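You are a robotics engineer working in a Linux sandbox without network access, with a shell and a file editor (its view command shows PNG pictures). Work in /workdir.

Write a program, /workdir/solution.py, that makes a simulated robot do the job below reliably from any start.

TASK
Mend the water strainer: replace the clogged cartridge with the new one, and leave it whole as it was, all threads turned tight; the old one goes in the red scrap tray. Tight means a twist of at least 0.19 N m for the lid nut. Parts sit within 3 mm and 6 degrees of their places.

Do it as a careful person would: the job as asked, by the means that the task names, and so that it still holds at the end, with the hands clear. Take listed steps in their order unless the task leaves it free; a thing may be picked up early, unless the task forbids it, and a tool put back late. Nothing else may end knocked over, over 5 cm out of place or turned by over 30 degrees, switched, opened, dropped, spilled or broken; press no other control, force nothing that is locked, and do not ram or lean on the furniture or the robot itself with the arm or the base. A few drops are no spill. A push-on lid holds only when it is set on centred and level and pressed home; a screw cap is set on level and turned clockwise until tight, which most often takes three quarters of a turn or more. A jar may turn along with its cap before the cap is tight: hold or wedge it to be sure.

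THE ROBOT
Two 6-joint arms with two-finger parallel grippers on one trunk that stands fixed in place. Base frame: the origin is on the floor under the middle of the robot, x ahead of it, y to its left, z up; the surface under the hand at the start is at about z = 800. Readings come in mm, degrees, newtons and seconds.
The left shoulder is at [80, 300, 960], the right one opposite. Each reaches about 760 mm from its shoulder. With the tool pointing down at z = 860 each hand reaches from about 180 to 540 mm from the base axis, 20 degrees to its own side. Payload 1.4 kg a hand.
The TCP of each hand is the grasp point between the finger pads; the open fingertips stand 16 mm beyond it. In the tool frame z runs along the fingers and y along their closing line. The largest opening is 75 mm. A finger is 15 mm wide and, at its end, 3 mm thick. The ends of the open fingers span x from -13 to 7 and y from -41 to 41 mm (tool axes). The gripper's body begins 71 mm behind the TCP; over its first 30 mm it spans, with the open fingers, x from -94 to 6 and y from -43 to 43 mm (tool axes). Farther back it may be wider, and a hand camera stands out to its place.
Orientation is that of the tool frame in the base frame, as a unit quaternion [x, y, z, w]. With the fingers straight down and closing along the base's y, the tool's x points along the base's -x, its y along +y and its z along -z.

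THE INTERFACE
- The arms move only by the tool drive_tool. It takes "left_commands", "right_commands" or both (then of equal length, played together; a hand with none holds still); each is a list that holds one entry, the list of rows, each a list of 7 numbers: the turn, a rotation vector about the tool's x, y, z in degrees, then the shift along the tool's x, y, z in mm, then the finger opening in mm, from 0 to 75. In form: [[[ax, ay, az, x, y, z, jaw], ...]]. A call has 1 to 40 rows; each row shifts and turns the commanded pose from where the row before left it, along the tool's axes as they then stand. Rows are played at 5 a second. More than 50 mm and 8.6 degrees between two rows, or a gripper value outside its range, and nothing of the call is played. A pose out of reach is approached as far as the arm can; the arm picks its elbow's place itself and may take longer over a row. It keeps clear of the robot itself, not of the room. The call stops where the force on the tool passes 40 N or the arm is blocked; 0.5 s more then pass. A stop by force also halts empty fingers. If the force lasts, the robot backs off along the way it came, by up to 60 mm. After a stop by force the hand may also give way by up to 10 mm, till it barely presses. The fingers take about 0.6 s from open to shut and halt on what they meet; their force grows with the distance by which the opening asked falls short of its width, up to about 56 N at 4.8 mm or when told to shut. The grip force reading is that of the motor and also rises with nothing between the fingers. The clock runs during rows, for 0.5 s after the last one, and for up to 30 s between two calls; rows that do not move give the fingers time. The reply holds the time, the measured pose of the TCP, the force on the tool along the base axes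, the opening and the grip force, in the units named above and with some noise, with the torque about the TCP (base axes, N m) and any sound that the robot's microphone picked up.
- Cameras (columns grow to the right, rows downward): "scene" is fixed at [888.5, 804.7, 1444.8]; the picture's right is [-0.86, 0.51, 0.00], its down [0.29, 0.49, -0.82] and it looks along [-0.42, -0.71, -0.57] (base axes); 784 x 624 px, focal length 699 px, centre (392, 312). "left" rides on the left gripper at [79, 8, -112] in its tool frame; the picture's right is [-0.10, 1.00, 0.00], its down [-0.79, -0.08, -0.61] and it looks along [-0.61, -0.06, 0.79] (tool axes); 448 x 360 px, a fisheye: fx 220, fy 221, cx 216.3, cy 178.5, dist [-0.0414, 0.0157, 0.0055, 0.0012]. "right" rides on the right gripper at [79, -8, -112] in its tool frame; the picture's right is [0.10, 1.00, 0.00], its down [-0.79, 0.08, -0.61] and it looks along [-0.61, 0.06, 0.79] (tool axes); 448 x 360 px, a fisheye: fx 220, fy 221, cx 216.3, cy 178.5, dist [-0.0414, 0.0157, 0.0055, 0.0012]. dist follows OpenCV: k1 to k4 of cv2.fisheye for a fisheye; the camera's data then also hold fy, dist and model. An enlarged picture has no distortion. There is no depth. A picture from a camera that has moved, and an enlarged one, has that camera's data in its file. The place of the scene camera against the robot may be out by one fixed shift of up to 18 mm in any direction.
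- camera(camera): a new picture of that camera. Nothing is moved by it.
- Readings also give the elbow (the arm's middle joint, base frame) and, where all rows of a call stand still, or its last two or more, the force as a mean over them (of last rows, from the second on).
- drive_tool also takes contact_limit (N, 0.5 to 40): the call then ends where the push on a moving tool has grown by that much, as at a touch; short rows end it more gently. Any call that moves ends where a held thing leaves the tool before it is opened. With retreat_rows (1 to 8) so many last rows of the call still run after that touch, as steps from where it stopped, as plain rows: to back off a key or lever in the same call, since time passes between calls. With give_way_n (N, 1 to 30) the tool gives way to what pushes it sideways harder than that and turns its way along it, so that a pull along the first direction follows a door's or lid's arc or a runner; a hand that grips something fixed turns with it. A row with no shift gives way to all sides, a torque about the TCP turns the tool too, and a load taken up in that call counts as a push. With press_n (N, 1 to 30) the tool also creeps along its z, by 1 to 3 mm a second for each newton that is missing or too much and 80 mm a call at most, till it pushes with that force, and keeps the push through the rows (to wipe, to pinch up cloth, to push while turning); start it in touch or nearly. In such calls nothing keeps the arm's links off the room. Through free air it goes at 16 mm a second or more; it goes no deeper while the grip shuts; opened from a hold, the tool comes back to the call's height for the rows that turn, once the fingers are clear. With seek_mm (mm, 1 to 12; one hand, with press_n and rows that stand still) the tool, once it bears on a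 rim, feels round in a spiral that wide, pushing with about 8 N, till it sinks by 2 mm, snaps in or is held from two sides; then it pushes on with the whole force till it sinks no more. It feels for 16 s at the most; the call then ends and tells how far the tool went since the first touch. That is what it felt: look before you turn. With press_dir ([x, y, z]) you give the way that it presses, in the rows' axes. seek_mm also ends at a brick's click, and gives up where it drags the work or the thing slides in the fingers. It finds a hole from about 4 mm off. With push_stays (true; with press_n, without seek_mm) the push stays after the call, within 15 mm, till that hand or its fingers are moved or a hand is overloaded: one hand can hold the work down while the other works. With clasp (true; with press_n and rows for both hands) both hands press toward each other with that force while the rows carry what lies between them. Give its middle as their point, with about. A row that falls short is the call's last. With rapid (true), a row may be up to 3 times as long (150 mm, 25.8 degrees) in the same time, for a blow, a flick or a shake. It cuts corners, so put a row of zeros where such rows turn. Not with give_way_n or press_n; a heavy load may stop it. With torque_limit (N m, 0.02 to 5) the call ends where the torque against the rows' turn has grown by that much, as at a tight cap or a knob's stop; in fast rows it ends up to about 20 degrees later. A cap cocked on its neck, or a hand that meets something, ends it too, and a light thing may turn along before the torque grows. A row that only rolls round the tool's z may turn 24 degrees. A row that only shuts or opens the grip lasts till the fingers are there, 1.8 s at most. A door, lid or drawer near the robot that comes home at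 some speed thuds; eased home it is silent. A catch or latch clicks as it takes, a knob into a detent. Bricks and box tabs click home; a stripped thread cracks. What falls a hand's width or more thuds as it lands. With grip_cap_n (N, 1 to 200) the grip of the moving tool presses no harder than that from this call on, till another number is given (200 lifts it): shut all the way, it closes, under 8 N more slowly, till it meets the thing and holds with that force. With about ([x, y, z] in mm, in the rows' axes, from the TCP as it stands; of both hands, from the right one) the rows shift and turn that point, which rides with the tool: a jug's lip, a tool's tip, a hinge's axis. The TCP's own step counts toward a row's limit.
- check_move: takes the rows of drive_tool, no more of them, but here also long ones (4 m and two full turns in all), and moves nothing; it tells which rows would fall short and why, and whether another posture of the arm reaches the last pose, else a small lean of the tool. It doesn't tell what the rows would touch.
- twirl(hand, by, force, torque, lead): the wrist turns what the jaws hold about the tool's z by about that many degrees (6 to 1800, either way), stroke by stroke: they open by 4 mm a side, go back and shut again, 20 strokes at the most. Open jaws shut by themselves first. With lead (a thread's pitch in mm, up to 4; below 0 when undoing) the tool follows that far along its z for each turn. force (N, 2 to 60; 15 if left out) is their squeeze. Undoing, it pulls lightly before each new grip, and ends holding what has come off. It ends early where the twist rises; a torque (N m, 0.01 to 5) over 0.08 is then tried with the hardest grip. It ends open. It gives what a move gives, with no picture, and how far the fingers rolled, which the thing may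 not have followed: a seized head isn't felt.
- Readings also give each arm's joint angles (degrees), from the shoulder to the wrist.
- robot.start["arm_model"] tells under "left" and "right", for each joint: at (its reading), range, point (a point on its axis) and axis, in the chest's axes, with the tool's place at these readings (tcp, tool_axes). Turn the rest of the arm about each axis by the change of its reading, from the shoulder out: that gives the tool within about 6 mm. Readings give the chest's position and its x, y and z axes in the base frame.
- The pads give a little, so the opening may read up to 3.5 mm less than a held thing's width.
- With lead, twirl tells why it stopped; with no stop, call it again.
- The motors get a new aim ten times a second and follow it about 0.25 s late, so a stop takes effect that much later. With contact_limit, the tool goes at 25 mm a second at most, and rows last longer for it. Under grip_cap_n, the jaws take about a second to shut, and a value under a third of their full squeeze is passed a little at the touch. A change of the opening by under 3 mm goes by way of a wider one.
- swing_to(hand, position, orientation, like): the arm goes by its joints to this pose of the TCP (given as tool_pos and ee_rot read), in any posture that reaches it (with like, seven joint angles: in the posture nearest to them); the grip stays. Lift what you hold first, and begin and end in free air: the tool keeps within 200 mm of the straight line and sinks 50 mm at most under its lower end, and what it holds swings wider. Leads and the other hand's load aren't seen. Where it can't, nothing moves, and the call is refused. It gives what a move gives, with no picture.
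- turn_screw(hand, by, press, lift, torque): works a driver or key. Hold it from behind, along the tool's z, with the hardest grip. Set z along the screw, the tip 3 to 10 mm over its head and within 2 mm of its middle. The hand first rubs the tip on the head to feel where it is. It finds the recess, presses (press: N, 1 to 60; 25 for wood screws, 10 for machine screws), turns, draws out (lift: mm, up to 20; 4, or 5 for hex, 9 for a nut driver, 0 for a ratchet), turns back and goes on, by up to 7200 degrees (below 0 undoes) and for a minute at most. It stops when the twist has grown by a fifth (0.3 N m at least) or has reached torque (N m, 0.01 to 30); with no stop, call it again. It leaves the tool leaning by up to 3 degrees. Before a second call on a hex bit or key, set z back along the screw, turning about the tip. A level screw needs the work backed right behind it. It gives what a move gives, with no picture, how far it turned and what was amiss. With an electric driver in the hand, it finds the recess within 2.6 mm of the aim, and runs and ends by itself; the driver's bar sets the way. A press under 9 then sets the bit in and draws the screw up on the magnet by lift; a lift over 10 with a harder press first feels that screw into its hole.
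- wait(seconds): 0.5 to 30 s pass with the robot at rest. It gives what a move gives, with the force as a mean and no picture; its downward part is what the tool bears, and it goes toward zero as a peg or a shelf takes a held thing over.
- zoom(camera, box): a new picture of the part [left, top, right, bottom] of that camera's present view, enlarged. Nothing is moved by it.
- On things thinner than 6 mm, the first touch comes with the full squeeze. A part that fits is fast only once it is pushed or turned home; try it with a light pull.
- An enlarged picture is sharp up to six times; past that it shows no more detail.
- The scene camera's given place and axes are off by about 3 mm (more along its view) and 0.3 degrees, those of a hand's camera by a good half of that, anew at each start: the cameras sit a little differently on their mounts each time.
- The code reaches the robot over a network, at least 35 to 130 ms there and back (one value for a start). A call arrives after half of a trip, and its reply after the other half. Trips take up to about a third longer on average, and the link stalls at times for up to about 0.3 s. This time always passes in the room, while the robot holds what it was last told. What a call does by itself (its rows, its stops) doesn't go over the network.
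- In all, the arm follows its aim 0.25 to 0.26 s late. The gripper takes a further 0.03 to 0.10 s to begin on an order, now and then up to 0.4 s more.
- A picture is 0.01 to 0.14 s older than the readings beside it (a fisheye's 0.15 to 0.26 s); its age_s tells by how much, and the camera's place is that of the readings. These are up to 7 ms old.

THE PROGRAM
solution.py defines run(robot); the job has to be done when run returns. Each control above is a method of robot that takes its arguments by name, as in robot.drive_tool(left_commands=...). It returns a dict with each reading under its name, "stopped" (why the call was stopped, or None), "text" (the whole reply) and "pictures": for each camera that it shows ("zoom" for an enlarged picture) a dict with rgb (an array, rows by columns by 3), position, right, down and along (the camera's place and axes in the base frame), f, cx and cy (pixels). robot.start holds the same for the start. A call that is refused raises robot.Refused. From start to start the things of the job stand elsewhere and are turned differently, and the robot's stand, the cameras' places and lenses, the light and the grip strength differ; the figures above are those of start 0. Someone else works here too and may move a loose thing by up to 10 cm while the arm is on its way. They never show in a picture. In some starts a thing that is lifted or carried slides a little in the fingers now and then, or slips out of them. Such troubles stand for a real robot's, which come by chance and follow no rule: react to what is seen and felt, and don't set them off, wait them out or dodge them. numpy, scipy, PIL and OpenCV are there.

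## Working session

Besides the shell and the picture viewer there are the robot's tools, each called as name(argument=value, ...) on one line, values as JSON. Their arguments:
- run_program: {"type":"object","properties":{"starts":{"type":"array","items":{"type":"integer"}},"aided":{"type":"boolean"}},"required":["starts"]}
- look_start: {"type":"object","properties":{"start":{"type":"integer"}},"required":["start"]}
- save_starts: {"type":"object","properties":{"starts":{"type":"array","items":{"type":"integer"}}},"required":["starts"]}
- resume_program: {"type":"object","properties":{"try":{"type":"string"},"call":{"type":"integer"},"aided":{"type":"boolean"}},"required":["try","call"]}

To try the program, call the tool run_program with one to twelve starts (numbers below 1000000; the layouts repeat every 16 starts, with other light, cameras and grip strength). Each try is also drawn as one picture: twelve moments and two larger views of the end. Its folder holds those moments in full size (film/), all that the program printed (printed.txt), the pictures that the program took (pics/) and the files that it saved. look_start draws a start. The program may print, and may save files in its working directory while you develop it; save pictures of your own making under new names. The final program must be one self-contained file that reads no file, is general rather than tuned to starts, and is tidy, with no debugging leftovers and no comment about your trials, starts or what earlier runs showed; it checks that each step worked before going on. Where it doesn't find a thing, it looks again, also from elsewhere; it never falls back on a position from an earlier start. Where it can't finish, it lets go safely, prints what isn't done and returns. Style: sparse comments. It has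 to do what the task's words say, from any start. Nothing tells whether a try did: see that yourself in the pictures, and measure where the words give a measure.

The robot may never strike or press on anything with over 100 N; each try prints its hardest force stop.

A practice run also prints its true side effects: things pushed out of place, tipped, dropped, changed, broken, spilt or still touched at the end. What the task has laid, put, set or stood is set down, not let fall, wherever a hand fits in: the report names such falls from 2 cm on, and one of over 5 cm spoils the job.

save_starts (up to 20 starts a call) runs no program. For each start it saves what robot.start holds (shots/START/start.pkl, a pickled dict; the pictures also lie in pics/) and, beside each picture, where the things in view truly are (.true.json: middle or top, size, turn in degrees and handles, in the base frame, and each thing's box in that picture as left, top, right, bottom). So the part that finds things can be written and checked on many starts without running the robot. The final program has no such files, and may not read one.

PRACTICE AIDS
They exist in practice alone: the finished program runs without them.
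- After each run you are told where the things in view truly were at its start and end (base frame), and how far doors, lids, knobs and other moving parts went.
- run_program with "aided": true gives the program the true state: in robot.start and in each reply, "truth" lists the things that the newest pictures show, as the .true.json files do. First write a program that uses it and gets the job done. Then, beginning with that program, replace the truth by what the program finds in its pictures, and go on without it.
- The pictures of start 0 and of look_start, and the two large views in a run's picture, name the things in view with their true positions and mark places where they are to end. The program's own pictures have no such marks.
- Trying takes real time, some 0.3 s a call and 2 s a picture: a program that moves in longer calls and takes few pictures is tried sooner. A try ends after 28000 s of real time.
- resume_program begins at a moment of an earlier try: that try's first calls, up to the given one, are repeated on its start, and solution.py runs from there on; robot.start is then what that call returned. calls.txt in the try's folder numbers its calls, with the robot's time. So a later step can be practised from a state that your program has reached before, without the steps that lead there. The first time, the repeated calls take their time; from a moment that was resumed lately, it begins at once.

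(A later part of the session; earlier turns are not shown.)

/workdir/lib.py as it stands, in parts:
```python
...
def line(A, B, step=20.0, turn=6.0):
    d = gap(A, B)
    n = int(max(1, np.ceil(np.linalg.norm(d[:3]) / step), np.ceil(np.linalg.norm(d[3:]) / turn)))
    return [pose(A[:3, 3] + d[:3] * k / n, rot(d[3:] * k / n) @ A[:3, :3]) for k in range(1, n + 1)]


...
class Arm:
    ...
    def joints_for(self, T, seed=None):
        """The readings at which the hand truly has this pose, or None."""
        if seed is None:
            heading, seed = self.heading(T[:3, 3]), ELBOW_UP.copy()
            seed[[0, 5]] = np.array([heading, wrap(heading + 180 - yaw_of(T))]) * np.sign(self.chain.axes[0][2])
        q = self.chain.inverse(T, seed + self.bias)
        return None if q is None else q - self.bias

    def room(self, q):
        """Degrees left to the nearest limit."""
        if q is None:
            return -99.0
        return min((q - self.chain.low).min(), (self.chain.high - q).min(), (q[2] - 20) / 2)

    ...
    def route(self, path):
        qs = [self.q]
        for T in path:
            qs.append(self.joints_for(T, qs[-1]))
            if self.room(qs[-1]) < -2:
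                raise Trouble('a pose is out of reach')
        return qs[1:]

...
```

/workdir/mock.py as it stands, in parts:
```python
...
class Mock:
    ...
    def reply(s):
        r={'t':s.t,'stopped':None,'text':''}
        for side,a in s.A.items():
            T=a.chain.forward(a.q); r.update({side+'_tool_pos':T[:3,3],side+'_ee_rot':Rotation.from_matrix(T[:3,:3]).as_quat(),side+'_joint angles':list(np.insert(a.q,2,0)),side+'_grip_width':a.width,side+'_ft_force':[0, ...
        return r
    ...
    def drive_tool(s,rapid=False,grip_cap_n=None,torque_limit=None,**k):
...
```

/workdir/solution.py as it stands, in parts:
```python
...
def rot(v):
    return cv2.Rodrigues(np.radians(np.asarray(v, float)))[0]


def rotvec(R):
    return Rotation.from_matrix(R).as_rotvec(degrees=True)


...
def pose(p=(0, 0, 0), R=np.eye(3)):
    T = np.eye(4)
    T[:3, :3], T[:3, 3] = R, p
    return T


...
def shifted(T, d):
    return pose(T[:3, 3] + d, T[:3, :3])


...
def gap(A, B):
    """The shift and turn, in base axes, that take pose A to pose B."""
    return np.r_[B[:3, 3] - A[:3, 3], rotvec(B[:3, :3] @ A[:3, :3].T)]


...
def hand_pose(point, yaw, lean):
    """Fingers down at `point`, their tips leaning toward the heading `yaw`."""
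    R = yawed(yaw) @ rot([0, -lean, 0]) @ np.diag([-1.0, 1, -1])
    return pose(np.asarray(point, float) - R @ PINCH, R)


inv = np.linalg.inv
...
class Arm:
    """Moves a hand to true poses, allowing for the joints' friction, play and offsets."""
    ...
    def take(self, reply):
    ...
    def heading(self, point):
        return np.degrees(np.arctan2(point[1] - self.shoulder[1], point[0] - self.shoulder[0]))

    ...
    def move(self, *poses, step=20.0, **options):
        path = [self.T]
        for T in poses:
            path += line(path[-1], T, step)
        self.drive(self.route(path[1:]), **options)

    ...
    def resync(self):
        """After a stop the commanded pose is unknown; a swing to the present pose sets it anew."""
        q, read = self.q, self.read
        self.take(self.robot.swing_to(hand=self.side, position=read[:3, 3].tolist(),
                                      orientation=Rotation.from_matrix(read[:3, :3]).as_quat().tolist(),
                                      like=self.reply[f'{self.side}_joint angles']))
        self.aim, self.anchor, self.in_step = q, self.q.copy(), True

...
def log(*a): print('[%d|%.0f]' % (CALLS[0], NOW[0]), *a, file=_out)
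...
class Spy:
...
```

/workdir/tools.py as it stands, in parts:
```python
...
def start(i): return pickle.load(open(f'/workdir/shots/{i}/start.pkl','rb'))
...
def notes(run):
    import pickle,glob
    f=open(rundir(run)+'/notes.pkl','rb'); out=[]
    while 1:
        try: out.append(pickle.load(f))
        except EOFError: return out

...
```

```bash
cd /workdir && cat > t25.py <<'E'
import sys,glob,numpy as np
from tools import *
np.set_printoptions(linewidth=200,suppress=True,precision=1)
for d in sorted(glob.glob('runs/01[67]_*')):
    N=notes(d[5:])
    for side in ('right','left'):
        M=[n for n in N if n['side']==side]
        if len(M)<60: continue
        print(d[5:],side[0],len(M),*[((n['up']+n['down'])/2)[:5] for n in (M[len(M)//4],M[len(M)//2],M[3*len(M)//4],M[-1])])
E
python3 t25.py
```

```text
016_start1 r 299 [-0.1  0.3 -0.5  0.4 -0.1] [-0.  -0.  -0.1 -0.3  0.1] [ 0.  -0.2 -0.3 -0.3  0. ] [ 0.  -0.1 -0.2 -0.8  0.1]
016_start10 l 263 [ 0.3  0.2 -0.1 -0.4 -0. ] [ 0.5  0.6 -0.6 -0.4  0.3] [ 0.5  0.5 -0.7 -0.2  0.1] [ 0.4  0.7 -0.8 -0.3  0.2]
016_start11 l 87 [-0.  -0.  -0.1 -0.  -0. ] [-0.1 -0.  -0.1 -0.1 -0.1] [-0.1 -0.5  0.5 -0.5  0. ] [-0.1 -0.7  0.8 -0.7 -0. ]
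016_start12 r 72 [ 0.   0.3 -0.3  0.   0. ] [-0.   0.3 -0.3  0.1  0.1] [ 0.1  0.2 -0.3  0.   0.1] [ 0.1  0.  -0.2  0.3  0. ]
016_start12 l 77 [ 0.  -0.  -0.  -0.1 -0.2] [ 0.1 -0.  -0.  -0.5 -0.1] [ 0.2 -0.  -0.2 -0.4 -0.1] [ 0.3  0.1 -0.4 -0.1 -0.1]
016_start13 l 111 [ 0.1  0.2 -0.2  0.3 -0.1] [ 0.4  0.4 -0.8  0.7 -0. ] [ 0.6  0.4 -0.6  0.8 -0.2] [ 0.6  0.8 -1.   1.   0.1]
016_start2 r 154 [-0.1  0.1 -0.2 -0.1 -0.1] [-0.1  0.2 -0.4 -0.3 -0.1] [-0.1 -0.1 -0.2 -0.3 -0.1] [-0.  -0.1 -0.2 -0.5 -0.2]
016_start2 l 145 [-0.1  0.2 -0.2  0.1  0. ] [-0.3  0.1  0.  -0.4 -0.1] [-0.5  0.3 -0.2 -0.1 -0.1] [-0.5  0.3 -0.2 -0.1 -0.1]
016_start3 r 88 [-0.   0.2 -0.2 -0.   0. ] [-0.   0.2 -0.2 -0.1  0. ] [-0.1 -0.4  0.8 -0.8  0.1] [-0.1 -0.6  0.9 -0.8  0. ]
016_start3 l 69 [ 0.1  0.1 -0.1 -0.1 -0. ] [ 0.2  0.1 -0.1 -0.2 -0.1] [ 0.3 -0.1 -0.1 -0.3 -0. ] [ 0.4 -0.  -0.  -0.2 -0. ]
016_start4 r 324 [-0.1  0.3 -0.6 -0.4  0. ] [-0.3  0.1  0.2 -0.6 -0.1] [-0.2 -0.2  0.8 -0.8 -0. ] [-0.2 -0.3  0.8 -0.8  0. ]
016_start5 l 471 [ 0.4 -0.1  0.  -0.7 -0.2] [ 0.7 -0.8  0.8 -0.3  0.3] [ 0.6 -0.8  0.8 -0.7  0.1] [ 0.6 -0.8  0.8 -0.8 -0. ]
016_start6 l 64 [ 0.   0.  -0.1  0.1 -0. ] [ 0.   0.  -0.1  0.3  0. ] [-0.1  0.2 -0.2  0.2  0. ] [ 0.  -0.2 -0.4 -0.3 -0.3]
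016_start8 r 123 [-0.2  0.  -0.   0.1 -0. ] [-0.4  0.2 -0.5  0.5 -0. ] [-0.5  0.5 -0.8  0.8 -0. ] [-0.4  0.5 -0.8  0.9  0.1]
016_start8 l 174 [ 0.   0.1 -0.2 -0.4 -0.2] [-0.1 -0.2  0.2 -0.5 -0.2] [-0.1 -0.5  0.2 -0.5 -0.2] [-0.2 -0.5  0.2 -0.2 -0.2]
016_start9 r 129 [-0.1  0.1 -0.1 -0.1 -0.1] [-0.4  0.  -0.  -0.3 -0.1] [-0.4  0.1 -0.  -0.6 -0.1] [-0.2 -0.5  0.1 -0.3 -0.2]
017_start11 l 523 [-0.   0.6 -0.8  0.8 -0.1] [-0.1  0.8 -0.8  1.  -0.1] [ 0.   0.8 -0.8  0.8 -0.1] [ 0.   1.9 -2.   1.4 -0.3]
017_start12 r 287 [-0.1 -0.   0.1 -0.2 -0. ] [-0.  -0.1  0.3 -0.5  0.4] [-0.  -0.2 -0.4  0.2  0.3] [ 0.  -0.4  0.1 -0.5  0.3]
017_start12 l 85 [ 0.1 -0.   0.1 -0.3 -0.1] [ 0.2 -0.   0.1 -0.5 -0.1] [ 0.2 -0.   0.  -0.4 -0. ] [ 0.3 -0.2 -0.4  0.2 -0.1]
017_start13 l 373 [ 0.6  0.3 -0.6  0.5  0. ] [ 0.8  0.7 -0.9  0.6  0.3] [ 0.8  0.8 -0.8  0.4  0.2] [ 0.8  0.8 -0.8  0.6  0.2]
017_start14 r 271 [-0.   0.1 -0.6  0.7  0.1] [ 0.  -0.6  0.2  0.2 -0. ] [ 0.  -0.8  0.2  0.1  0.1] [-0.  -0.7 -0.   0.7  0. ]
017_start15 l 306 [-0.4  0.2 -0.4 -0.1  0. ] [-0.6  0.1 -0.3 -0.3 -0.2] [-0.8  0.3 -0.7  0.  -0.1] [-0.2  0.1 -0.6  0.3 -0.1]
017_start16 r 512 [-0.1 -0.1 -0.6  0.2  0.1] [-0.1 -0.5 -0.2  0.2 -0.1] [-0.3 -0.6 -0.  -0.1 -0.4] [-0.4 -0.6 -0.2  0.1 -0.3]
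017_start17 r 297 [ 0.  -0.1  0.1 -0.   0. ] [ 0.3 -0.7  0.1  0.2  0.2] [ 0.2 -0.8  0.5 -0.2  0. ] [ 0.1 -0.8  0.6 -0.6 -0.1]
017_start21 l 347 [ 0.4 -0.2  0.3 -0.6 -0. ] [ 0.2 -0.3  0.  -0.3  0.1] [ 0.  -0.4  0.5 -0.8  0. ] [ 0.  -0.6  0.7 -0.9  0. ]
017_start23 r 168 [-0.   0.1 -0.1  0.2  0.1] [-0.3  0.6 -0.8  0.3  0. ] [-0.2  0.7 -0.8  0.4  0.1] [-0.3  0.7 -0.8  0.8  0.1]
017_start23 l 146 [-0.  0.  0. -0.  0.] [-0.1 -0.1  0.1 -0.3  0. ] [-0.1 -0.2  0.2 -0.3  0. ] [-0.2 -0.2  0.2 -0.1  0. ]
017_start3 r 483 [-0.1 -0.1 -0.2 -0.1 -0.1] [-0.1 -0.4 -0.5  0.   0.4] [-0.  -0.4  0.5 -0.6  0.6] [-0.  -0.5  0.7 -0.6  0.8]
017_start3 l 76 [-0.1  0.3 -0.3  0.   0. ] [-0.1  0.3 -0.3 -0.2  0.1] [-0.   0.1 -0.2 -0.5  0.1] [ 0.1 -0.3  0.1 -0.8  0. ]
017_start6 r 145 [-0.2  0.2 -0.3 -0.3  0.1] [-0.3 -0.4  0.3 -0.8  0. ] [-0.3 -0.7  0.4 -0.8 -0. ] [-0.3 -0.9  0.8 -1.  -0. ]
017_start6 l 245 [ 0.  -0.1  0.1 -0.3  0.2] [-0.  -0.1  0.  -0.3  0. ] [-0.   0.1 -0.4  0.8  0.1] [-0.1  0.1 -0.5  0.4  0. ]
017_start9 r 416 [-0.5  0.1 -0.4 -0.5 -0.1] [-0.6 -0.1  0.5 -0.8 -0.1] [-0.5 -0.5  0.8 -0.8 -0. ] [-0.3 -0.5  0.8 -0.8  0.3]
```

```bash
cd /workdir && head -30 runs/017_start13/calls.txt | cut -c1-200; cat > t26.py <<'E'
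import sys,glob,numpy as np
from tools import *
np.set_printoptions(linewidth=200,suppress=True,precision=2)
N=notes(sys.argv[1])
for n in N:
    if int(sys.argv[2])<=n['call']<=int(sys.argv[3]) and n['who'][-1]=='drive':
        print(n['call'],n['side'][0],len(n['aims']),'dq',(n['q']-n['q0']).round(0),'aim-q',n['aims'][-1]-n['q'],n['who'][-3:-1])
E
python3 t26.py 017_start13 20 150
```

```text
1 2.3 s drive_tool
2 3.7 s drive_tool
3 6.5 s drive_tool
4 6.5 s camera
5 6.7 s zoom
6 12.1 s drive_tool
7 12.2 s camera
8 12.4 s zoom
9 18.9 s drive_tool
10 19.0 s zoom
11 22.6 s drive_tool
12 22.7 s zoom
13 24.0 s camera
14 26.9 s drive_tool
15 27.0 s camera
16 27.3 s zoom
17 27.8 s zoom
18 28.3 s zoom
19 28.8 s zoom
20 29.2 s zoom
21 32.0 s drive_tool
22 32.0 s camera
23 32.3 s zoom
24 32.8 s zoom
25 33.2 s zoom
26 33.7 s zoom
27 37.3 s drive_tool
28 37.4 s camera
29 37.7 s zoom
30 41.0 s drive_tool
21 r 9 dq [-37. -16.  12.   1.  -9. -26.] aim-q [-0.12 -0.87  1.08  0.32 -0.43 -0.28] ['travel', 'move']
27 r 13 dq [ 48.  40. -36.  -2.   6.  17.] aim-q [ 0.49  0.71 -0.63  0.26 -0.27 -0.55] ['travel', 'move']
30 r 11 dq [-65. -35.  30.  13. -10. -32.] aim-q [-0.71  0.96 -1.6   0.93 -1.07 -2.61] ['stow', 'move']
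31 l 7 dq [ 50.  24. -16.  -6.   5.  29.] aim-q [ 0.34  0.75 -1.41 -0.41  0.82  0.92] ['use', 'move']
32 l 5 dq [ 3. -9. 10. -9.  6.  2.] aim-q [ 0.51 -0.52  0.68 -0.68  1.04  0.76] ['travel', 'move']
35 l 11 dq [-21.  51. -47.   2. -12. -33.] aim-q [ 0.03  1.39 -1.49  0.92 -0.37 -0.35] ['travel', 'move']
37 l 4 dq [ 2.  3. -5.  3.  1.  3.] aim-q [ 0.1   1.52 -1.55  0.96  0.54  0.77] ['travel', 'move']
39 l 10 dq [-2.  0. -0. 11. 10. 94.] aim-q [-0.29 -0.    0.29  0.62  0.67  0.61] ['roll', 'swivel']
41 l 10 dq [  2.  -0.   1. -12. -10. -94.] aim-q [ 0.13  0.33 -0.28 -0.27 -0.9  -0.6 ] ['roll', 'swivel']
43 l 10 dq [  1.   0.  -0.  11. -10. -93.] aim-q [ 0.32  0.18 -0.07  0.36 -0.61 -0.68] ['roll', 'swivel']
45 l 7 dq [-0.  1.  5. -5.  0. -0.] aim-q [ 0.02  1.53  0.03 -0.22  0.02  0.1 ] ['straddle', 'move']
49 l 5 dq [-0. -0.  0.  0.  0. -0.] aim-q [ 0.05 -1.3  -0.52  0.09 -0.09  0.08] ['settle_on', 'dip']
50 l 6 dq [ 0. -0. -0.  0.  0.  0.] aim-q [-0.07 -1.79 -0.35  0.03 -0.19 -0.05] ['settle_on', 'dip']
51 l 7 dq [-0. -0.  0. -0. -0. -0.] aim-q [ 0.09 -1.77 -0.4   0.21 -0.03  0.08] ['settle_on', 'dip']
54 l 25 dq [ -3.   0.  -0.   0.  20. 186.] aim-q [-0.39 -0.09  0.02  0.41  0.39  1.48] ['roll', 'swivel']
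56 l 16 dq [   3.    0.   -0.    0.  -21. -187.] aim-q [ 0.39 -0.01 -0.25  0.33 -0.66 -0.48] ['roll', 'swivel']
59 l 25 dq [ -3.  -0.   0.  -1.  21. 186.] aim-q [-0.58  0.36 -0.76  0.99 -0.1   1.56] ['roll', 'swivel']
61 l 16 dq [   3.   -0.    0.    0.  -21. -187.] aim-q [ 0.36  0.32 -0.68  0.8  -0.77 -0.52] ['roll', 'swivel']
64 l 25 dq [ -3.  -0.  -0.  -0.  21. 186.] aim-q [-0.42  0.36 -0.57  0.65  0.22  1.58] ['roll', 'swivel']
66 l 16 dq [   3.   -0.    0.   -0.  -21. -187.] aim-q [ 0.54  0.43 -0.68  1.05 -0.54 -0.31] ['roll', 'swivel']
69 l 25 dq [ -3.  -0.   0.  -0.  21. 186.] aim-q [-0.52  0.47 -0.71  1.15  0.11  1.79] ['roll', 'swivel']
71 l 16 dq [   3.    0.   -0.    0.  -21. -187.] aim-q [ 0.55  0.53 -0.76  0.81 -0.61 -0.14] ['roll', 'swivel']
74 l 25 dq [ -3.   0.  -0.  -0.  20. 187.] aim-q [-0.29  0.49 -0.71  0.91  0.76  1.7 ] ['roll', 'swivel']
76 l 16 dq [   3.   -0.    0.    0.  -20. -187.] aim-q [ 0.72  0.49 -0.72  0.63 -0.71  0.06] ['roll', 'swivel']
81 l 25 dq [ -3.  -0.   0.  -0.  21. 186.] aim-q [-0.25  0.62 -0.92  1.17  0.6   1.92] ['roll', 'swivel']
83 l 16 dq [   4.   -0.    0.   -0.  -20. -186.] aim-q [ 0.72  0.76 -1.32  1.51 -0.78 -0.19] ['roll', 'swivel']
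87 l 4 dq [-0. -1. -0.  0.  0. -0.] aim-q [ 0.26 -0.54 -1.4   0.45 -0.05  0.31] ['settle_on', 'dip']
89 l 3 dq [ 0.  1. -5.  6.  1. -0.] aim-q [ 0.76  2.24 -2.91  1.5   0.65  0.44] ['settle_on', 'move']
90 l 6 dq [-0.  0.  3. -4. -0.  0.] aim-q [ 0.44  1.86 -0.54 -0.14 -0.12  0.96] ['settle_on', 'move']
95 l 25 dq [ -3.  -0.   0.  -1.  21. 187.] aim-q [-0.28  0.52 -1.18  1.73  0.54  1.45] ['roll', 'swivel']
97 l 16 dq [   3.   -0.    0.   -0.  -20. -187.] aim-q [ 0.83  0.6  -1.55  1.57 -0.76 -0.12] ['roll', 'swivel']
99 l 5 dq [-0. -1.  0. -0.  0. -0.] aim-q [ 0.49 -0.37 -1.72  0.69 -0.05  0.25] ['settle_on', 'dip']
102 l 5 dq [-0.  0. -0.  0.  0. -0.] aim-q [ 0.22  1.77 -1.74  0.55 -0.11  0.26] ['settle_on', 'dip']
103 l 6 dq [-0. -0.  0. -0. -0. -0.] aim-q [ 0.24  2.24 -1.81  0.67 -0.06  0.27] ['settle_on', 'dip']
104 l 7 dq [-0.  1.  0. -0. -0.  0.] aim-q [ 0.24  1.68 -1.83  0.61 -0.03  0.21] ['settle_on', 'dip']
107 l 4 dq [ 0.  0. -5.  7.  1. -0.] aim-q [ 1.04  2.27 -2.61  1.33  0.65  0.48] ['settle_on', 'move']
108 l 6 dq [ 0.  0.  3. -4.  0.  0.] aim-q [ 0.8   1.9  -0.7   0.1  -0.25  0.9 ] ['settle_on', 'move']
115 l 25 dq [ -3.  -3.   0.   1.  20. 186.] aim-q [ 0.37 -0.74 -1.55  1.63  0.78  1.8 ] ['roll', 'swivel']
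116 l 2 dq [ 0. -0. -1.  2. -0.  0.] aim-q [ 0.34  0.25 -3.01  1.46 -0.2  -0.13] ['rise', 'move']
117 l 18 dq [ -9. -38.  55. -27. -13. -95.] aim-q [ 0.74 -0.66  0.01 -0.37 -0.55  0.47] ['travel', 'move']
120 l 14 dq [  1.   9.  10. -17.   1.   0.] aim-q [ 1.48  1.49 -0.01 -1.15  0.92  1.66] ['set_down', 'move']
123 l 10 dq [ -0.  -9. -10.  20.  -0.  -0.] aim-q [ 0.85 -0.83 -1.49  0.87 -0.03  0.75] ['rise', 'move']
126 l 10 dq [ -3.  42. -62.  19.   2.   2.] aim-q [ 0.46  1.69 -2.08  1.06  0.81  1.38] ['travel', 'move']
128 l 11 dq [-1. -0.  0.  9. 10. 94.] aim-q [ 0.36  0.42 -0.78  1.27  0.65  1.27] ['roll', 'swivel']
130 l 10 dq [  2.  -0.   0. -11. -11. -93.] aim-q [ 0.96  0.49 -0.9  -0.09 -0.51  0.14] ['roll', 'swivel']
132 l 10 dq [  2.   0.  -0.  11. -10. -93.] aim-q [ 0.93  0.31 -0.6   1.04 -0.86  0.03] ['roll', 'swivel']
134 l 7 dq [-0.  0.  5. -5. -0. -0.] aim-q [ 0.67  1.5  -0.02 -0.24 -0.03  0.67] ['straddle', 'move']
137 l 25 dq [ -3.  -0.  -0.  -0.  20. 186.] aim-q [ 0.08  0.41 -0.63  1.4   0.46  2.17] ['roll', 'swivel']
139 l 16 dq [   3.    0.   -0.    1.  -20. -187.] aim-q [ 0.97  0.4  -0.92  0.68 -0.92  0.25] ['roll', 'swivel']
144 l 25 dq [ -3.   0.  -0.  -0.  21. 186.] aim-q [ 0.23  0.53 -1.01  1.3   0.39  2.28] ['roll', 'swivel']
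146 l 16 dq [   4.   -0.    1.    0.  -20. -186.] aim-q [ 0.96  0.63 -1.26  1.3  -0.65  0.37] ['roll', 'swivel']
149 l 25 dq [ -3.  -0.   0.  -1.  21. 186.] aim-q [ 0.14  0.73 -1.3   1.63  0.18  2.48] ['roll', 'swivel']
```

```bash
cd /workdir && cat mk.sh src/e_all.py && cat > src/x5.py <<'E'


def run(robot):
    robot = Spy(robot)
    arm = Arm(robot, 'right')
    point = np.array([430, -120, 1000.0])
    head = arm.heading(point)
    def at(a): return hand_pose(point, head + a, 10)
    def rows_for(Ts, before, digits=None):
        rows = []
        for T in Ts:
            step = inv(before) @ T
            r = np.r_[rotvec(step[:3, :3]), step[:3, 3]]
            if digits is not None: r = r.round(digits)
            before = before @ pose(r[3:], rot(r[:3]))
            rows.append([float(v) for v in r] + [40.0])
        return rows, before
    def cycle(name, there, back, n, digits=None, **opt):
        C = back[-1]
        first = None
        for k in range(n):
            for Ts, o in ((there, {}), (back + back[-1:] * 3, opt)):
                rows, C = rows_for(Ts, C, digits)
                arm.take(robot.drive_tool(right_commands=[rows], **o))
            if first is None: first = arm.read
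            log(name, k, gap(first, arm.read) * 10, arm.reply['stopped'])
    def home(T):
        arm.resync(); arm.move(T); arm.resync()
        return arm.read
    arm.move(at(-90))
    for name, digits, opt in [('raw', None, dict(rapid=True)), ('r1', 1, dict(rapid=True)), ('r2', 2, dict(rapid=True)), ('slow', None, {})]:
        A = home(at(-90))
        D = inv(at(-90)) @ A
        there = [at(a) @ D for a in np.linspace(-90, 90, 24)[1:]]
        back = [at(a) @ D for a in np.linspace(90, -90, 13 if opt else 25)[1:]]
        cycle(name, there, back, 7, digits, **opt)
    A = home(at(0))
    cycle('small', [shifted(A, np.array([3.33, 1.234, 2.22]) * k) for k in (1, 2, 3, 4, 5, 6, 7)], [A], 10)
E
./mk.sh x5.py && tail -5 solution.py
```

```text
#!/bin/bash
cd /workdir/src; cat a_geom.py b_vision.py c_arm.py dev.py "$@" > ../solution.py; python3 -m py_compile ../solution.py
def dev_steps(job, steps): return steps
        there = [at(a) @ D for a in np.linspace(-90, 90, 24)[1:]]
        back = [at(a) @ D for a in np.linspace(90, -90, 13 if opt else 25)[1:]]
        cycle(name, there, back, 7, digits, **opt)
    A = home(at(0))
    cycle('small', [shifted(A, np.array([3.33, 1.234, 2.22]) * k) for k in (1, 2, 3, 4, 5, 6, 7)], [A], 10)
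```

run_program(starts=[11,13])

```text
start 11: the program crashed; ended at 0 s after 0 calls; force stops 0; side effects: none; picture: runs/018_start11/film.png
truly, at the start (base frame, mm): strainer body middle [402.0, 49.0, 830.0], turned -47.0 degrees; new cartridge middle [529.0, 4.0, 825.0], turned -101.0 degrees; strainer lid middle [402.0, 49.0, 854.0], turned -47.0 degrees; lid nut middle [364.0, 90.0, 858.0], turned -47.0 degrees; lid nut middle [441.0, 8.0, 858.0], turned -47.0 degrees; red scrap tray top [392.0, 242.0, 804.0], turned -106.0 degrees; spares board middle [395.0, -216.0, 810.0], turned -94.0 degrees; left shutter lamp middle [602.0, -373.0, 885.0], turned -90.0 degrees; x-ray lamp middle [564.0, -450.0, 885.0], turned -90.0 degrees; scrap tray middle [392.0, 242.0, 815.0], turned -106.0 degrees; right shutter lamp middle [549.0, -526.0, 885.0], turned -90.0 degrees; tool head middle [605.0, -154.0, 825.0], turned 147.0 degrees; left mirror knob middle [690.0, -387.0, 1039.0], turned to 0.0 degrees (shut -150.0, open 150.0); white sample pin middle [590.0, 284.0, 831.0], turned -90.0 degrees; yellow sample pin middle [598.0, 307.0, 831.0], turned -90.0 degrees; red sample pin middle [610.0, 269.0, 831.0], turned -90.0 degrees
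truly, at the end (base frame, mm): strainer body middle [402.0, 49.0, 830.0], turned -47.0 degrees; new cartridge middle [529.0, 4.0, 825.0], turned -101.0 degrees; strainer lid middle [402.0, 49.0, 854.0], turned -47.0 degrees; lid nut middle [364.0, 90.0, 858.0], turned -47.0 degrees; lid nut middle [441.0, 8.0, 858.0], turned -47.0 degrees; red scrap tray top [392.0, 242.0, 804.0], turned -106.0 degrees; spares board middle [395.0, -216.0, 810.0], turned -94.0 degrees; left shutter lamp middle [602.0, -373.0, 885.0], turned -90.0 degrees; x-ray lamp middle [564.0, -450.0, 885.0], turned -90.0 degrees; scrap tray middle [392.0, 242.0, 815.0], turned -106.0 degrees; right shutter lamp middle [549.0, -526.0, 885.0], turned -90.0 degrees; tool head middle [605.0, -154.0, 825.0], turned 147.0 degrees; left mirror knob middle [690.0, -387.0, 1039.0], turned to 0.0 degrees (shut -150.0, open 150.0); white sample pin middle [590.0, 284.0, 831.0], turned -90.0 degrees; yellow sample pin middle [598.0, 307.0, 831.0], turned -90.0 degrees; red sample pin middle [610.0, 269.0, 831.0], turned -90.0 degrees
truly, parts that move: left mirror knob turns from -150 (shut) to 150 (open) degrees: 0 at the start, 0 to 0 on the way, 0 at the end
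Traceback (most recent call last):
  File "solution.py", line 858, in run
    arm.move(at(-90))
    ~~~~~~~~^^^^^^^^^
  File "solution.py", line 650, in move
    self.drive(self.route(path[1:]), **options)
               ~~~~~~~~~~^^^^^^^^^^
  File "solution.py", line 598, in route
    raise Trouble('a pose is out of reach')
<run_path>.Trouble: a pose is out of reach

start 13: the program crashed; ended at 0 s after 0 calls; force stops 0; side effects: none; picture: runs/018_start13/film.png
truly, at the start (base frame, mm): strainer body middle [472.0, 77.0, 830.0], turned -120.0 degrees; new cartridge middle [392.0, -111.0, 831.0], turned -97.0 degrees; strainer lid middle [472.0, 77.0, 854.0], turned -120.0 degrees; lid nut middle [500.0, 126.0, 858.0], turned -120.0 degrees; lid nut middle [444.0, 29.0, 858.0], turned -120.0 degrees; red scrap tray top [369.0, 265.0, 804.0], turned -104.0 degrees; spares board middle [340.0, -165.0, 810.0], turned -97.0 degrees; left shutter lamp middle [552.0, -373.0, 885.0], turned -90.0 degrees; x-ray lamp middle [514.0, -450.0, 885.0], turned -90.0 degrees; scrap tray middle [369.0, 265.0, 815.0], turned -104.0 degrees; right shutter lamp middle [499.0, -526.0, 885.0], turned -90.0 degrees; tool head middle [555.0, -154.0, 825.0], turned 147.0 degrees; left mirror knob middle [640.0, -387.0, 1039.0], turned to 0.0 degrees (shut -150.0, open 150.0); white sample pin middle [540.0, 284.0, 831.0], turned -90.0 degrees; yellow sample pin middle [548.0, 307.0, 831.0], turned -90.0 degrees; red sample pin middle [560.0, 269.0, 831.0], turned -90.0 degrees
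truly, at the end (base frame, mm): strainer body middle [472.0, 77.0, 830.0], turned -120.0 degrees; new cartridge middle [392.0, -111.0, 831.0], turned -97.0 degrees; strainer lid middle [472.0, 77.0, 854.0], turned -120.0 degrees; lid nut middle [500.0, 126.0, 858.0], turned -120.0 degrees; lid nut middle [444.0, 29.0, 858.0], turned -120.0 degrees; red scrap tray top [369.0, 265.0, 804.0], turned -104.0 degrees; spares board middle [340.0, -165.0, 810.0], turned -97.0 degrees; left shutter lamp middle [552.0, -373.0, 885.0], turned -90.0 degrees; x-ray lamp middle [514.0, -450.0, 885.0], turned -90.0 degrees; scrap tray middle [369.0, 265.0, 815.0], turned -104.0 degrees; right shutter lamp middle [499.0, -526.0, 885.0], turned -90.0 degrees; tool head middle [555.0, -154.0, 825.0], turned 147.0 degrees; left mirror knob middle [640.0, -387.0, 1039.0], turned to 0.0 degrees (shut -150.0, open 150.0); white sample pin middle [540.0, 284.0, 831.0], turned -90.0 degrees; yellow sample pin middle [548.0, 307.0, 831.0], turned -90.0 degrees; red sample pin middle [560.0, 269.0, 831.0], turned -90.0 degrees
truly, parts that move: left mirror knob turns from -150 (shut) to 150 (open) degrees: 0 at the start, 0 to 0 on the way, 0 at the end
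Traceback (most recent call last):
  File "solution.py", line 858, in run
    arm.move(at(-90))
    ~~~~~~~~^^^^^^^^^
  File "solution.py", line 650, in move
    self.drive(self.route(path[1:]), **options)
               ~~~~~~~~~~^^^^^^^^^^
  File "solution.py", line 598, in route
    raise Trouble('a pose is out of reach')
<run_path>.Trouble: a pose is out of reach
```

```bash
cd /workdir && sed -i 's/430, -120, 1000.0/390, -120, 915.0/; s/arm.move(at(-90))/arm.move(at(0)); arm.move(at(-90))/' src/x5.py && ./mk.sh x5.py && python3 - <<'E'
from lib import *
from tools import start
class R: pass
for s in (11,13):
    r=R(); r.start=start(s); a=Arm(r,'right'); p=np.array([390,-120,915.0]); h=a.heading(p)
    print([round(a.room(a.joints_for(hand_pose(p,h+k,10)))) for k in (-90,0,90)], len(a.route(line(a.T,hand_pose(p,h,10)))))
E
```

```text
[19, 29, 19] 10
[19, 29, 19] 10
```

run_program(starts=[11], aided=true)

```text
start 11: the program ran to its end; ended at 321 s after 93 calls; force stops 0; side effects: none; picture: runs/019_start11/film.png
truly, at the start (base frame, mm): strainer body middle [402.0, 49.0, 830.0], turned -47.0 degrees; new cartridge middle [529.0, 4.0, 825.0], turned -101.0 degrees; strainer lid middle [402.0, 49.0, 854.0], turned -47.0 degrees; lid nut middle [364.0, 90.0, 858.0], turned -47.0 degrees; lid nut middle [441.0, 8.0, 858.0], turned -47.0 degrees; red scrap tray top [392.0, 242.0, 804.0], turned -106.0 degrees; spares board middle [395.0, -216.0, 810.0], turned -94.0 degrees; left shutter lamp middle [602.0, -373.0, 885.0], turned -90.0 degrees; x-ray lamp middle [564.0, -450.0, 885.0], turned -90.0 degrees; scrap tray middle [392.0, 242.0, 815.0], turned -106.0 degrees; right shutter lamp middle [549.0, -526.0, 885.0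], turned -90.0 degrees; tool head middle [605.0, -154.0, 825.0], turned 147.0 degrees; left mirror knob middle [690.0, -387.0, 1039.0], turned to 0.0 degrees (shut -150.0, open 150.0); white sample pin middle [590.0, 284.0, 831.0], turned -90.0 degrees; yellow sample pin middle [598.0, 307.0, 831.0], turned -90.0 degrees; red sample pin middle [610.0, 269.0, 831.0], turned -90.0 degrees
truly, at the end (base frame, mm): strainer body middle [402.0, 49.0, 830.0], turned -47.0 degrees; new cartridge middle [529.0, 4.0, 825.0], turned -101.0 degrees; strainer lid middle [402.0, 49.0, 854.0], turned -47.0 degrees; lid nut middle [364.0, 90.0, 858.0], turned -47.0 degrees; lid nut middle [441.0, 8.0, 858.0], turned -47.0 degrees; red scrap tray top [392.0, 242.0, 804.0], turned -106.0 degrees; spares board middle [395.0, -216.0, 810.0], turned -94.0 degrees; tool head middle [605.0, -154.0, 825.0], turned 147.0 degrees; scrap tray middle [392.0, 242.0, 815.0], turned -106.0 degrees; left shutter lamp middle [602.0, -373.0, 885.0], turned -90.0 degrees; scan button middle [738.0, -50.0, 863.0], slid to -0.0 (shut 0.0, open 3.0); x-ray lamp middle [564.0, -450.0, 885.0], turned -90.0 degrees; right shutter button middle [738.0, 40.0, 863.0], slid to -0.0 (shut 0.0, open 3.0); white sample pin middle [590.0, 284.0, 831.0], turned -90.0 degrees; yellow sample pin middle [598.0, 307.0, 831.0], turned -90.0 degrees; red sample pin middle [610.0, 269.0, 831.0], turned -90.0 degrees
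truly, parts that move: left mirror knob turns from -150 (shut) to 150 (open) degrees: 0 at the start, 0 to 0 on the way, 0 at the end; scan button slides from 0 (shut) to 3 (open) mm: -0 at the start, -0 to -0 on the way, -0 at the end; right shutter button slides from 0 (shut) to 3 (open) mm: -0 at the start, -0 to -0 on the way, -0 at the end
```

```bash
cd /workdir && cat $(ls -d runs/*_start11 | tail -1)/out.txt
```

```text
[7|19] raw 0 [0. 0. 0. 0. 0. 0.] None
[9|28] raw 1 [-3.  -5.  -1.  -0.4  1.4 -1.7] None
[11|37] raw 2 [-17.   -8.   -2.   -2.8   4.1  -2. ] None
[13|46] raw 3 [-5.  -3.  -3.  -2.5  0.  -1.7] None
[15|54] raw 4 [-8.  -9.  -4.  -2.9  1.6 -1.8] None
[17|63] raw 5 [-23.  -22.   -2.   -5.7   5.7  -3.8] None
[19|72] raw 6 [-10.  -23.   -2.   -2.7   4.1  -3. ] None
[24|84] r1 0 [0. 0. 0. 0. 0. 0.] None
[26|92] r1 1 [-4.   2.  -1.   1.2  2.1  0.5] None
[28|101] r1 2 [-15.   -2.   -5.   -0.7   3.1  -1.2] None
[30|110] r1 3 [ 4.   4.  -5.   2.  -1.2  0.2] None
[32|119] r1 4 [-7.  -5.  -6.  -0.4  1.6  0.4] None
[34|128] r1 5 [-12.   -1.   -7.   -0.9   3.3   1.3] None
[36|136] r1 6 [-4.   1.  -8.   0.6  1.  -0. ] None
[41|148] r2 0 [0. 0. 0. 0. 0. 0.] None
[43|157] r2 1 [-1.  -7.  -5.  -0.4  1.6 -0.1] None
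[45|166] r2 2 [-17.    0.   -4.   -3.2   3.1  -2.9] None
[47|174] r2 3 [-4.   9.  -3.   1.  -0.5  0.7] None
[49|183] r2 4 [-8.  -9.  -4.  -1.2  1.8 -4.3] None
[51|192] r2 5 [-8.  9. -4.  0.  0.  0.] None
[53|201] r2 6 [-28.   -3.   -4.   -2.1   5.2  -1.4] None
[58|215] slow 0 [0. 0. 0. 0. 0. 0.] None
[60|226] slow 1 [-2.   2.  -2.   2.7  2.5  1.5] None
[62|237] slow 2 [-1.   0.  -3.   0.6  1.  -0. ] None
[64|248] slow 3 [ 4.   7.  -2.   4.8  1.2 -0.9] None
[66|260] slow 4 [-2.  -8.  -5.   2.7  2.5  1.5] None
[68|271] slow 5 [-15.   -3.   -8.    2.3   3.9  -0.2] None
[70|282] slow 6 [ -7.    1.  -12.    6.4   4.3   1.6] None
[75|291] small 0 [0. 0. 0. 0. 0. 0.] None
[77|294] small 1 [-6.   4.   1.   1.9 -3.1  1.1] None
[79|298] small 2 [ 4.   8.  -4.   1.6 -2.   1.2] None
[81|301] small 3 [10.  21.  11.   1.9 -3.1  1.1] None
[83|304] small 4 [16.  16.  11.   1.6 -2.   1.2] None
[85|308] small 5 [11.  18.   7.   1.6 -2.   1.2] None
[87|311] small 6 [10.  14.  11.   1.6 -2.   1.2] None
[89|315] small 7 [  0.   16.  -15.    1.9  -3.1   1.1] None
[91|318] small 8 [11.  16.  -2.   1.6 -2.   1.2] None
[93|321] small 9 [35.  29.   5.   1.6 -2.   1.2] None
```

```bash
cd /workdir && cat > src/x5.py <<'E'


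def run(robot):
    robot = Spy(robot)
    arm = Arm(robot, 'right')
    point = np.array([350, -120, 930.0])
    arm.move(hand_pose(point, arm.heading(point), 10))
    def go(rows):
        arm.take(robot.drive_tool(right_commands=[[[0., 0., a, x, 0., 0., 40.] for a, x in rows]]))
        return arm.read
    for v in (.04, .14, .06, .024, .25):
        A = go([(2., 3.)] * 4 + [(0., 0.)] * 3)
        n = 0
        for k in range(4):
            B = go([(v, v)] * 40); n += 40
        log(v, 'asked %.1f' % (n * v), 'turn %.2f' % rotvec((inv(A) @ B)[:3, :3])[2], 'shift', (inv(A) @ B)[:3, 3])
        arm.resync(); arm.move(hand_pose(point, arm.heading(point), 10))
E
./mk.sh x5.py
```

```text
(no output)
```

run_program(starts=[11], aided=true)

```text
start 11: the program ran to its end; ended at 199 s after 36 calls; force stops 0; side effects: none; picture: runs/020_start11/film.png
truly, at the start (base frame, mm): strainer body middle [402.0, 49.0, 830.0], turned -47.0 degrees; new cartridge middle [529.0, 4.0, 825.0], turned -101.0 degrees; strainer lid middle [402.0, 49.0, 854.0], turned -47.0 degrees; lid nut middle [364.0, 90.0, 858.0], turned -47.0 degrees; lid nut middle [441.0, 8.0, 858.0], turned -47.0 degrees; red scrap tray top [392.0, 242.0, 804.0], turned -106.0 degrees; spares board middle [395.0, -216.0, 810.0], turned -94.0 degrees; left shutter lamp middle [602.0, -373.0, 885.0], turned -90.0 degrees; x-ray lamp middle [564.0, -450.0, 885.0], turned -90.0 degrees; scrap tray middle [392.0, 242.0, 815.0], turned -106.0 degrees; right shutter lamp middle [549.0, -526.0, 885.0], turned -90.0 degrees; tool head middle [605.0, -154.0, 825.0], turned 147.0 degrees; left mirror knob middle [690.0, -387.0, 1039.0], turned to 0.0 degrees (shut -150.0, open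 150.0); white sample pin middle [590.0, 284.0, 831.0], turned -90.0 degrees; yellow sample pin middle [598.0, 307.0, 831.0], turned -90.0 degrees; red sample pin middle [610.0, 269.0, 831.0], turned -90.0 degrees
truly, at the end (base frame, mm): strainer body middle [402.0, 49.0, 830.0], turned -47.0 degrees; new cartridge middle [529.0, 4.0, 825.0], turned -101.0 degrees; strainer lid middle [402.0, 49.0, 854.0], turned -47.0 degrees; lid nut middle [364.0, 90.0, 858.0], turned -47.0 degrees; lid nut middle [441.0, 8.0, 858.0], turned -47.0 degrees; red scrap tray top [392.0, 242.0, 804.0], turned -106.0 degrees; spares board middle [395.0, -216.0, 810.0], turned -94.0 degrees; scrap tray middle [392.0, 242.0, 815.0], turned -106.0 degrees; tool head middle [605.0, -154.0, 825.0], turned 147.0 degrees; left shutter lamp middle [602.0, -373.0, 885.0], turned -90.0 degrees; white sample pin middle [590.0, 284.0, 831.0], turned -90.0 degrees; x-ray lamp middle [564.0, -450.0, 885.0], turned -90.0 degrees; yellow sample pin middle [598.0, 307.0, 831.0], turned -90.0 degrees; red sample pin middle [610.0, 269.0, 831.0], turned -90.0 degrees; strainer leaflet middle [394.0, 547.0, 933.0], turned -92.0 degrees; scan button middle [738.0, -50.0, 863.0], slid to -0.0 (shut 0.0, open 3.0)
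truly, parts that move: left mirror knob turns from -150 (shut) to 150 (open) degrees: 0 at the start, 0 to 0 on the way, 0 at the end; scan button slides from 0 (shut) to 3 (open) mm: -0 at the start, -0 to -0 on the way, -0 at the end
```

```bash
cd /workdir && cat $(ls -d runs/*_start11 | tail -1)/out.txt
```

```text
[6|40] 0.04 asked 6.4 turn 6.32 shift [ 0.4 -0.5 -0.2]
[13|78] 0.14 asked 22.4 turn 22.49 shift [13.7  4.2 -0.1]
[20|118] 0.06 asked 9.6 turn 9.46 shift [14.9  1.  -1. ]
[27|156] 0.024 asked 3.8 turn 3.41 shift [ 1.1 -0.9 -0.1]
[34|195] 0.25 asked 40.0 turn 40.26 shift [29.1 10.8  0. ]
```

```bash
cd /workdir && cat > src/x5.py <<'E'


def run(robot):
    robot = Spy(robot)
    arm = Arm(robot, 'right')
    point = np.array([350, -120, 930.0])
    arm.move(hand_pose(point, arm.heading(point), 10))
    def go(rows):
        arm.take(robot.drive_tool(right_commands=[[[float(v) for v in r] + [0., 0., 0., 40.] for r in rows]]))
        return arm.q.copy()
    def probe():
        go([(0, 0, -8)] + [(0, 0, 0)] * 2)
        return go([(0, 0, 4), (0, 0, 4)] + [(0, 0, 0)] * 3)
    for v in (.0144, .0044, 1.0044):
        A = probe()
        for k in range(8):
            go([(0, 0, v)] * 35 + [(0, 0, -7 * v)] * 5)
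        log(v, (probe() - A) * 10)
E
./mk.sh x5.py
```

```text
(no output)
```

run_program(starts=[11], aided=true)

```text
start 11: the program ran to its end; ended at 225 s after 37 calls; force stops 0; side effects: none; picture: runs/021_start11/film.png
truly, at the start (base frame, mm): strainer body middle [402.0, 49.0, 830.0], turned -47.0 degrees; new cartridge middle [529.0, 4.0, 825.0], turned -101.0 degrees; strainer lid middle [402.0, 49.0, 854.0], turned -47.0 degrees; lid nut middle [364.0, 90.0, 858.0], turned -47.0 degrees; lid nut middle [441.0, 8.0, 858.0], turned -47.0 degrees; red scrap tray top [392.0, 242.0, 804.0], turned -106.0 degrees; spares board middle [395.0, -216.0, 810.0], turned -94.0 degrees; left shutter lamp middle [602.0, -373.0, 885.0], turned -90.0 degrees; x-ray lamp middle [564.0, -450.0, 885.0], turned -90.0 degrees; scrap tray middle [392.0, 242.0, 815.0], turned -106.0 degrees; right shutter lamp middle [549.0, -526.0, 885.0], turned -90.0 degrees; tool head middle [605.0, -154.0, 825.0], turned 147.0 degrees; left mirror knob middle [690.0, -387.0, 1039.0], turned to 0.0 degrees (shut -150.0, open 150.0); white sample pin middle [590.0, 284.0, 831.0], turned -90.0 degrees; yellow sample pin middle [598.0, 307.0, 831.0], turned -90.0 degrees; red sample pin middle [610.0, 269.0, 831.0], turned -90.0 degrees
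truly, at the end (base frame, mm): strainer body middle [402.0, 49.0, 830.0], turned -47.0 degrees; new cartridge middle [529.0, 4.0, 825.0], turned -101.0 degrees; strainer lid middle [402.0, 49.0, 854.0], turned -47.0 degrees; lid nut middle [364.0, 90.0, 858.0], turned -47.0 degrees; lid nut middle [441.0, 8.0, 858.0], turned -47.0 degrees; red scrap tray top [392.0, 242.0, 804.0], turned -106.0 degrees; spares board middle [395.0, -216.0, 810.0], turned -94.0 degrees; scrap tray middle [392.0, 242.0, 815.0], turned -106.0 degrees; tool head middle [605.0, -154.0, 825.0], turned 147.0 degrees; left shutter lamp middle [602.0, -373.0, 885.0], turned -90.0 degrees; white sample pin middle [590.0, 284.0, 831.0], turned -90.0 degrees; yellow sample pin middle [598.0, 307.0, 831.0], turned -90.0 degrees; red sample pin middle [610.0, 269.0, 831.0], turned -90.0 degrees; x-ray lamp middle [564.0, -450.0, 885.0], turned -90.0 degrees; strainer leaflet middle [394.0, 547.0, 933.0], turned -92.0 degrees; scan button middle [738.0, -50.0, 863.0], slid to -0.0 (shut 0.0, open 3.0)
truly, parts that move: left mirror knob turns from -150 (shut) to 150 (open) degrees: 0 at the start, 0 to 0 on the way, 0 at the end; scan button slides from 0 (shut) to 3 (open) mm: -0 at the start, -0 to -0 on the way, -0 at the end
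```

```bash
cd /workdir && cat $(ls -d runs/*_start11 | tail -1)/out.txt
```

```text
[13|77] 0.0144 [ -0.2  -4.   -7.7   2.8   1.5 -11.2]
[25|151] 0.0044 [  2.6  -2.3  -1.3   0.9   2.4 -10.7]
[37|225] 1.0044 [  0.9  -5.    6.4   1.1  -0.4 -10. ]
```

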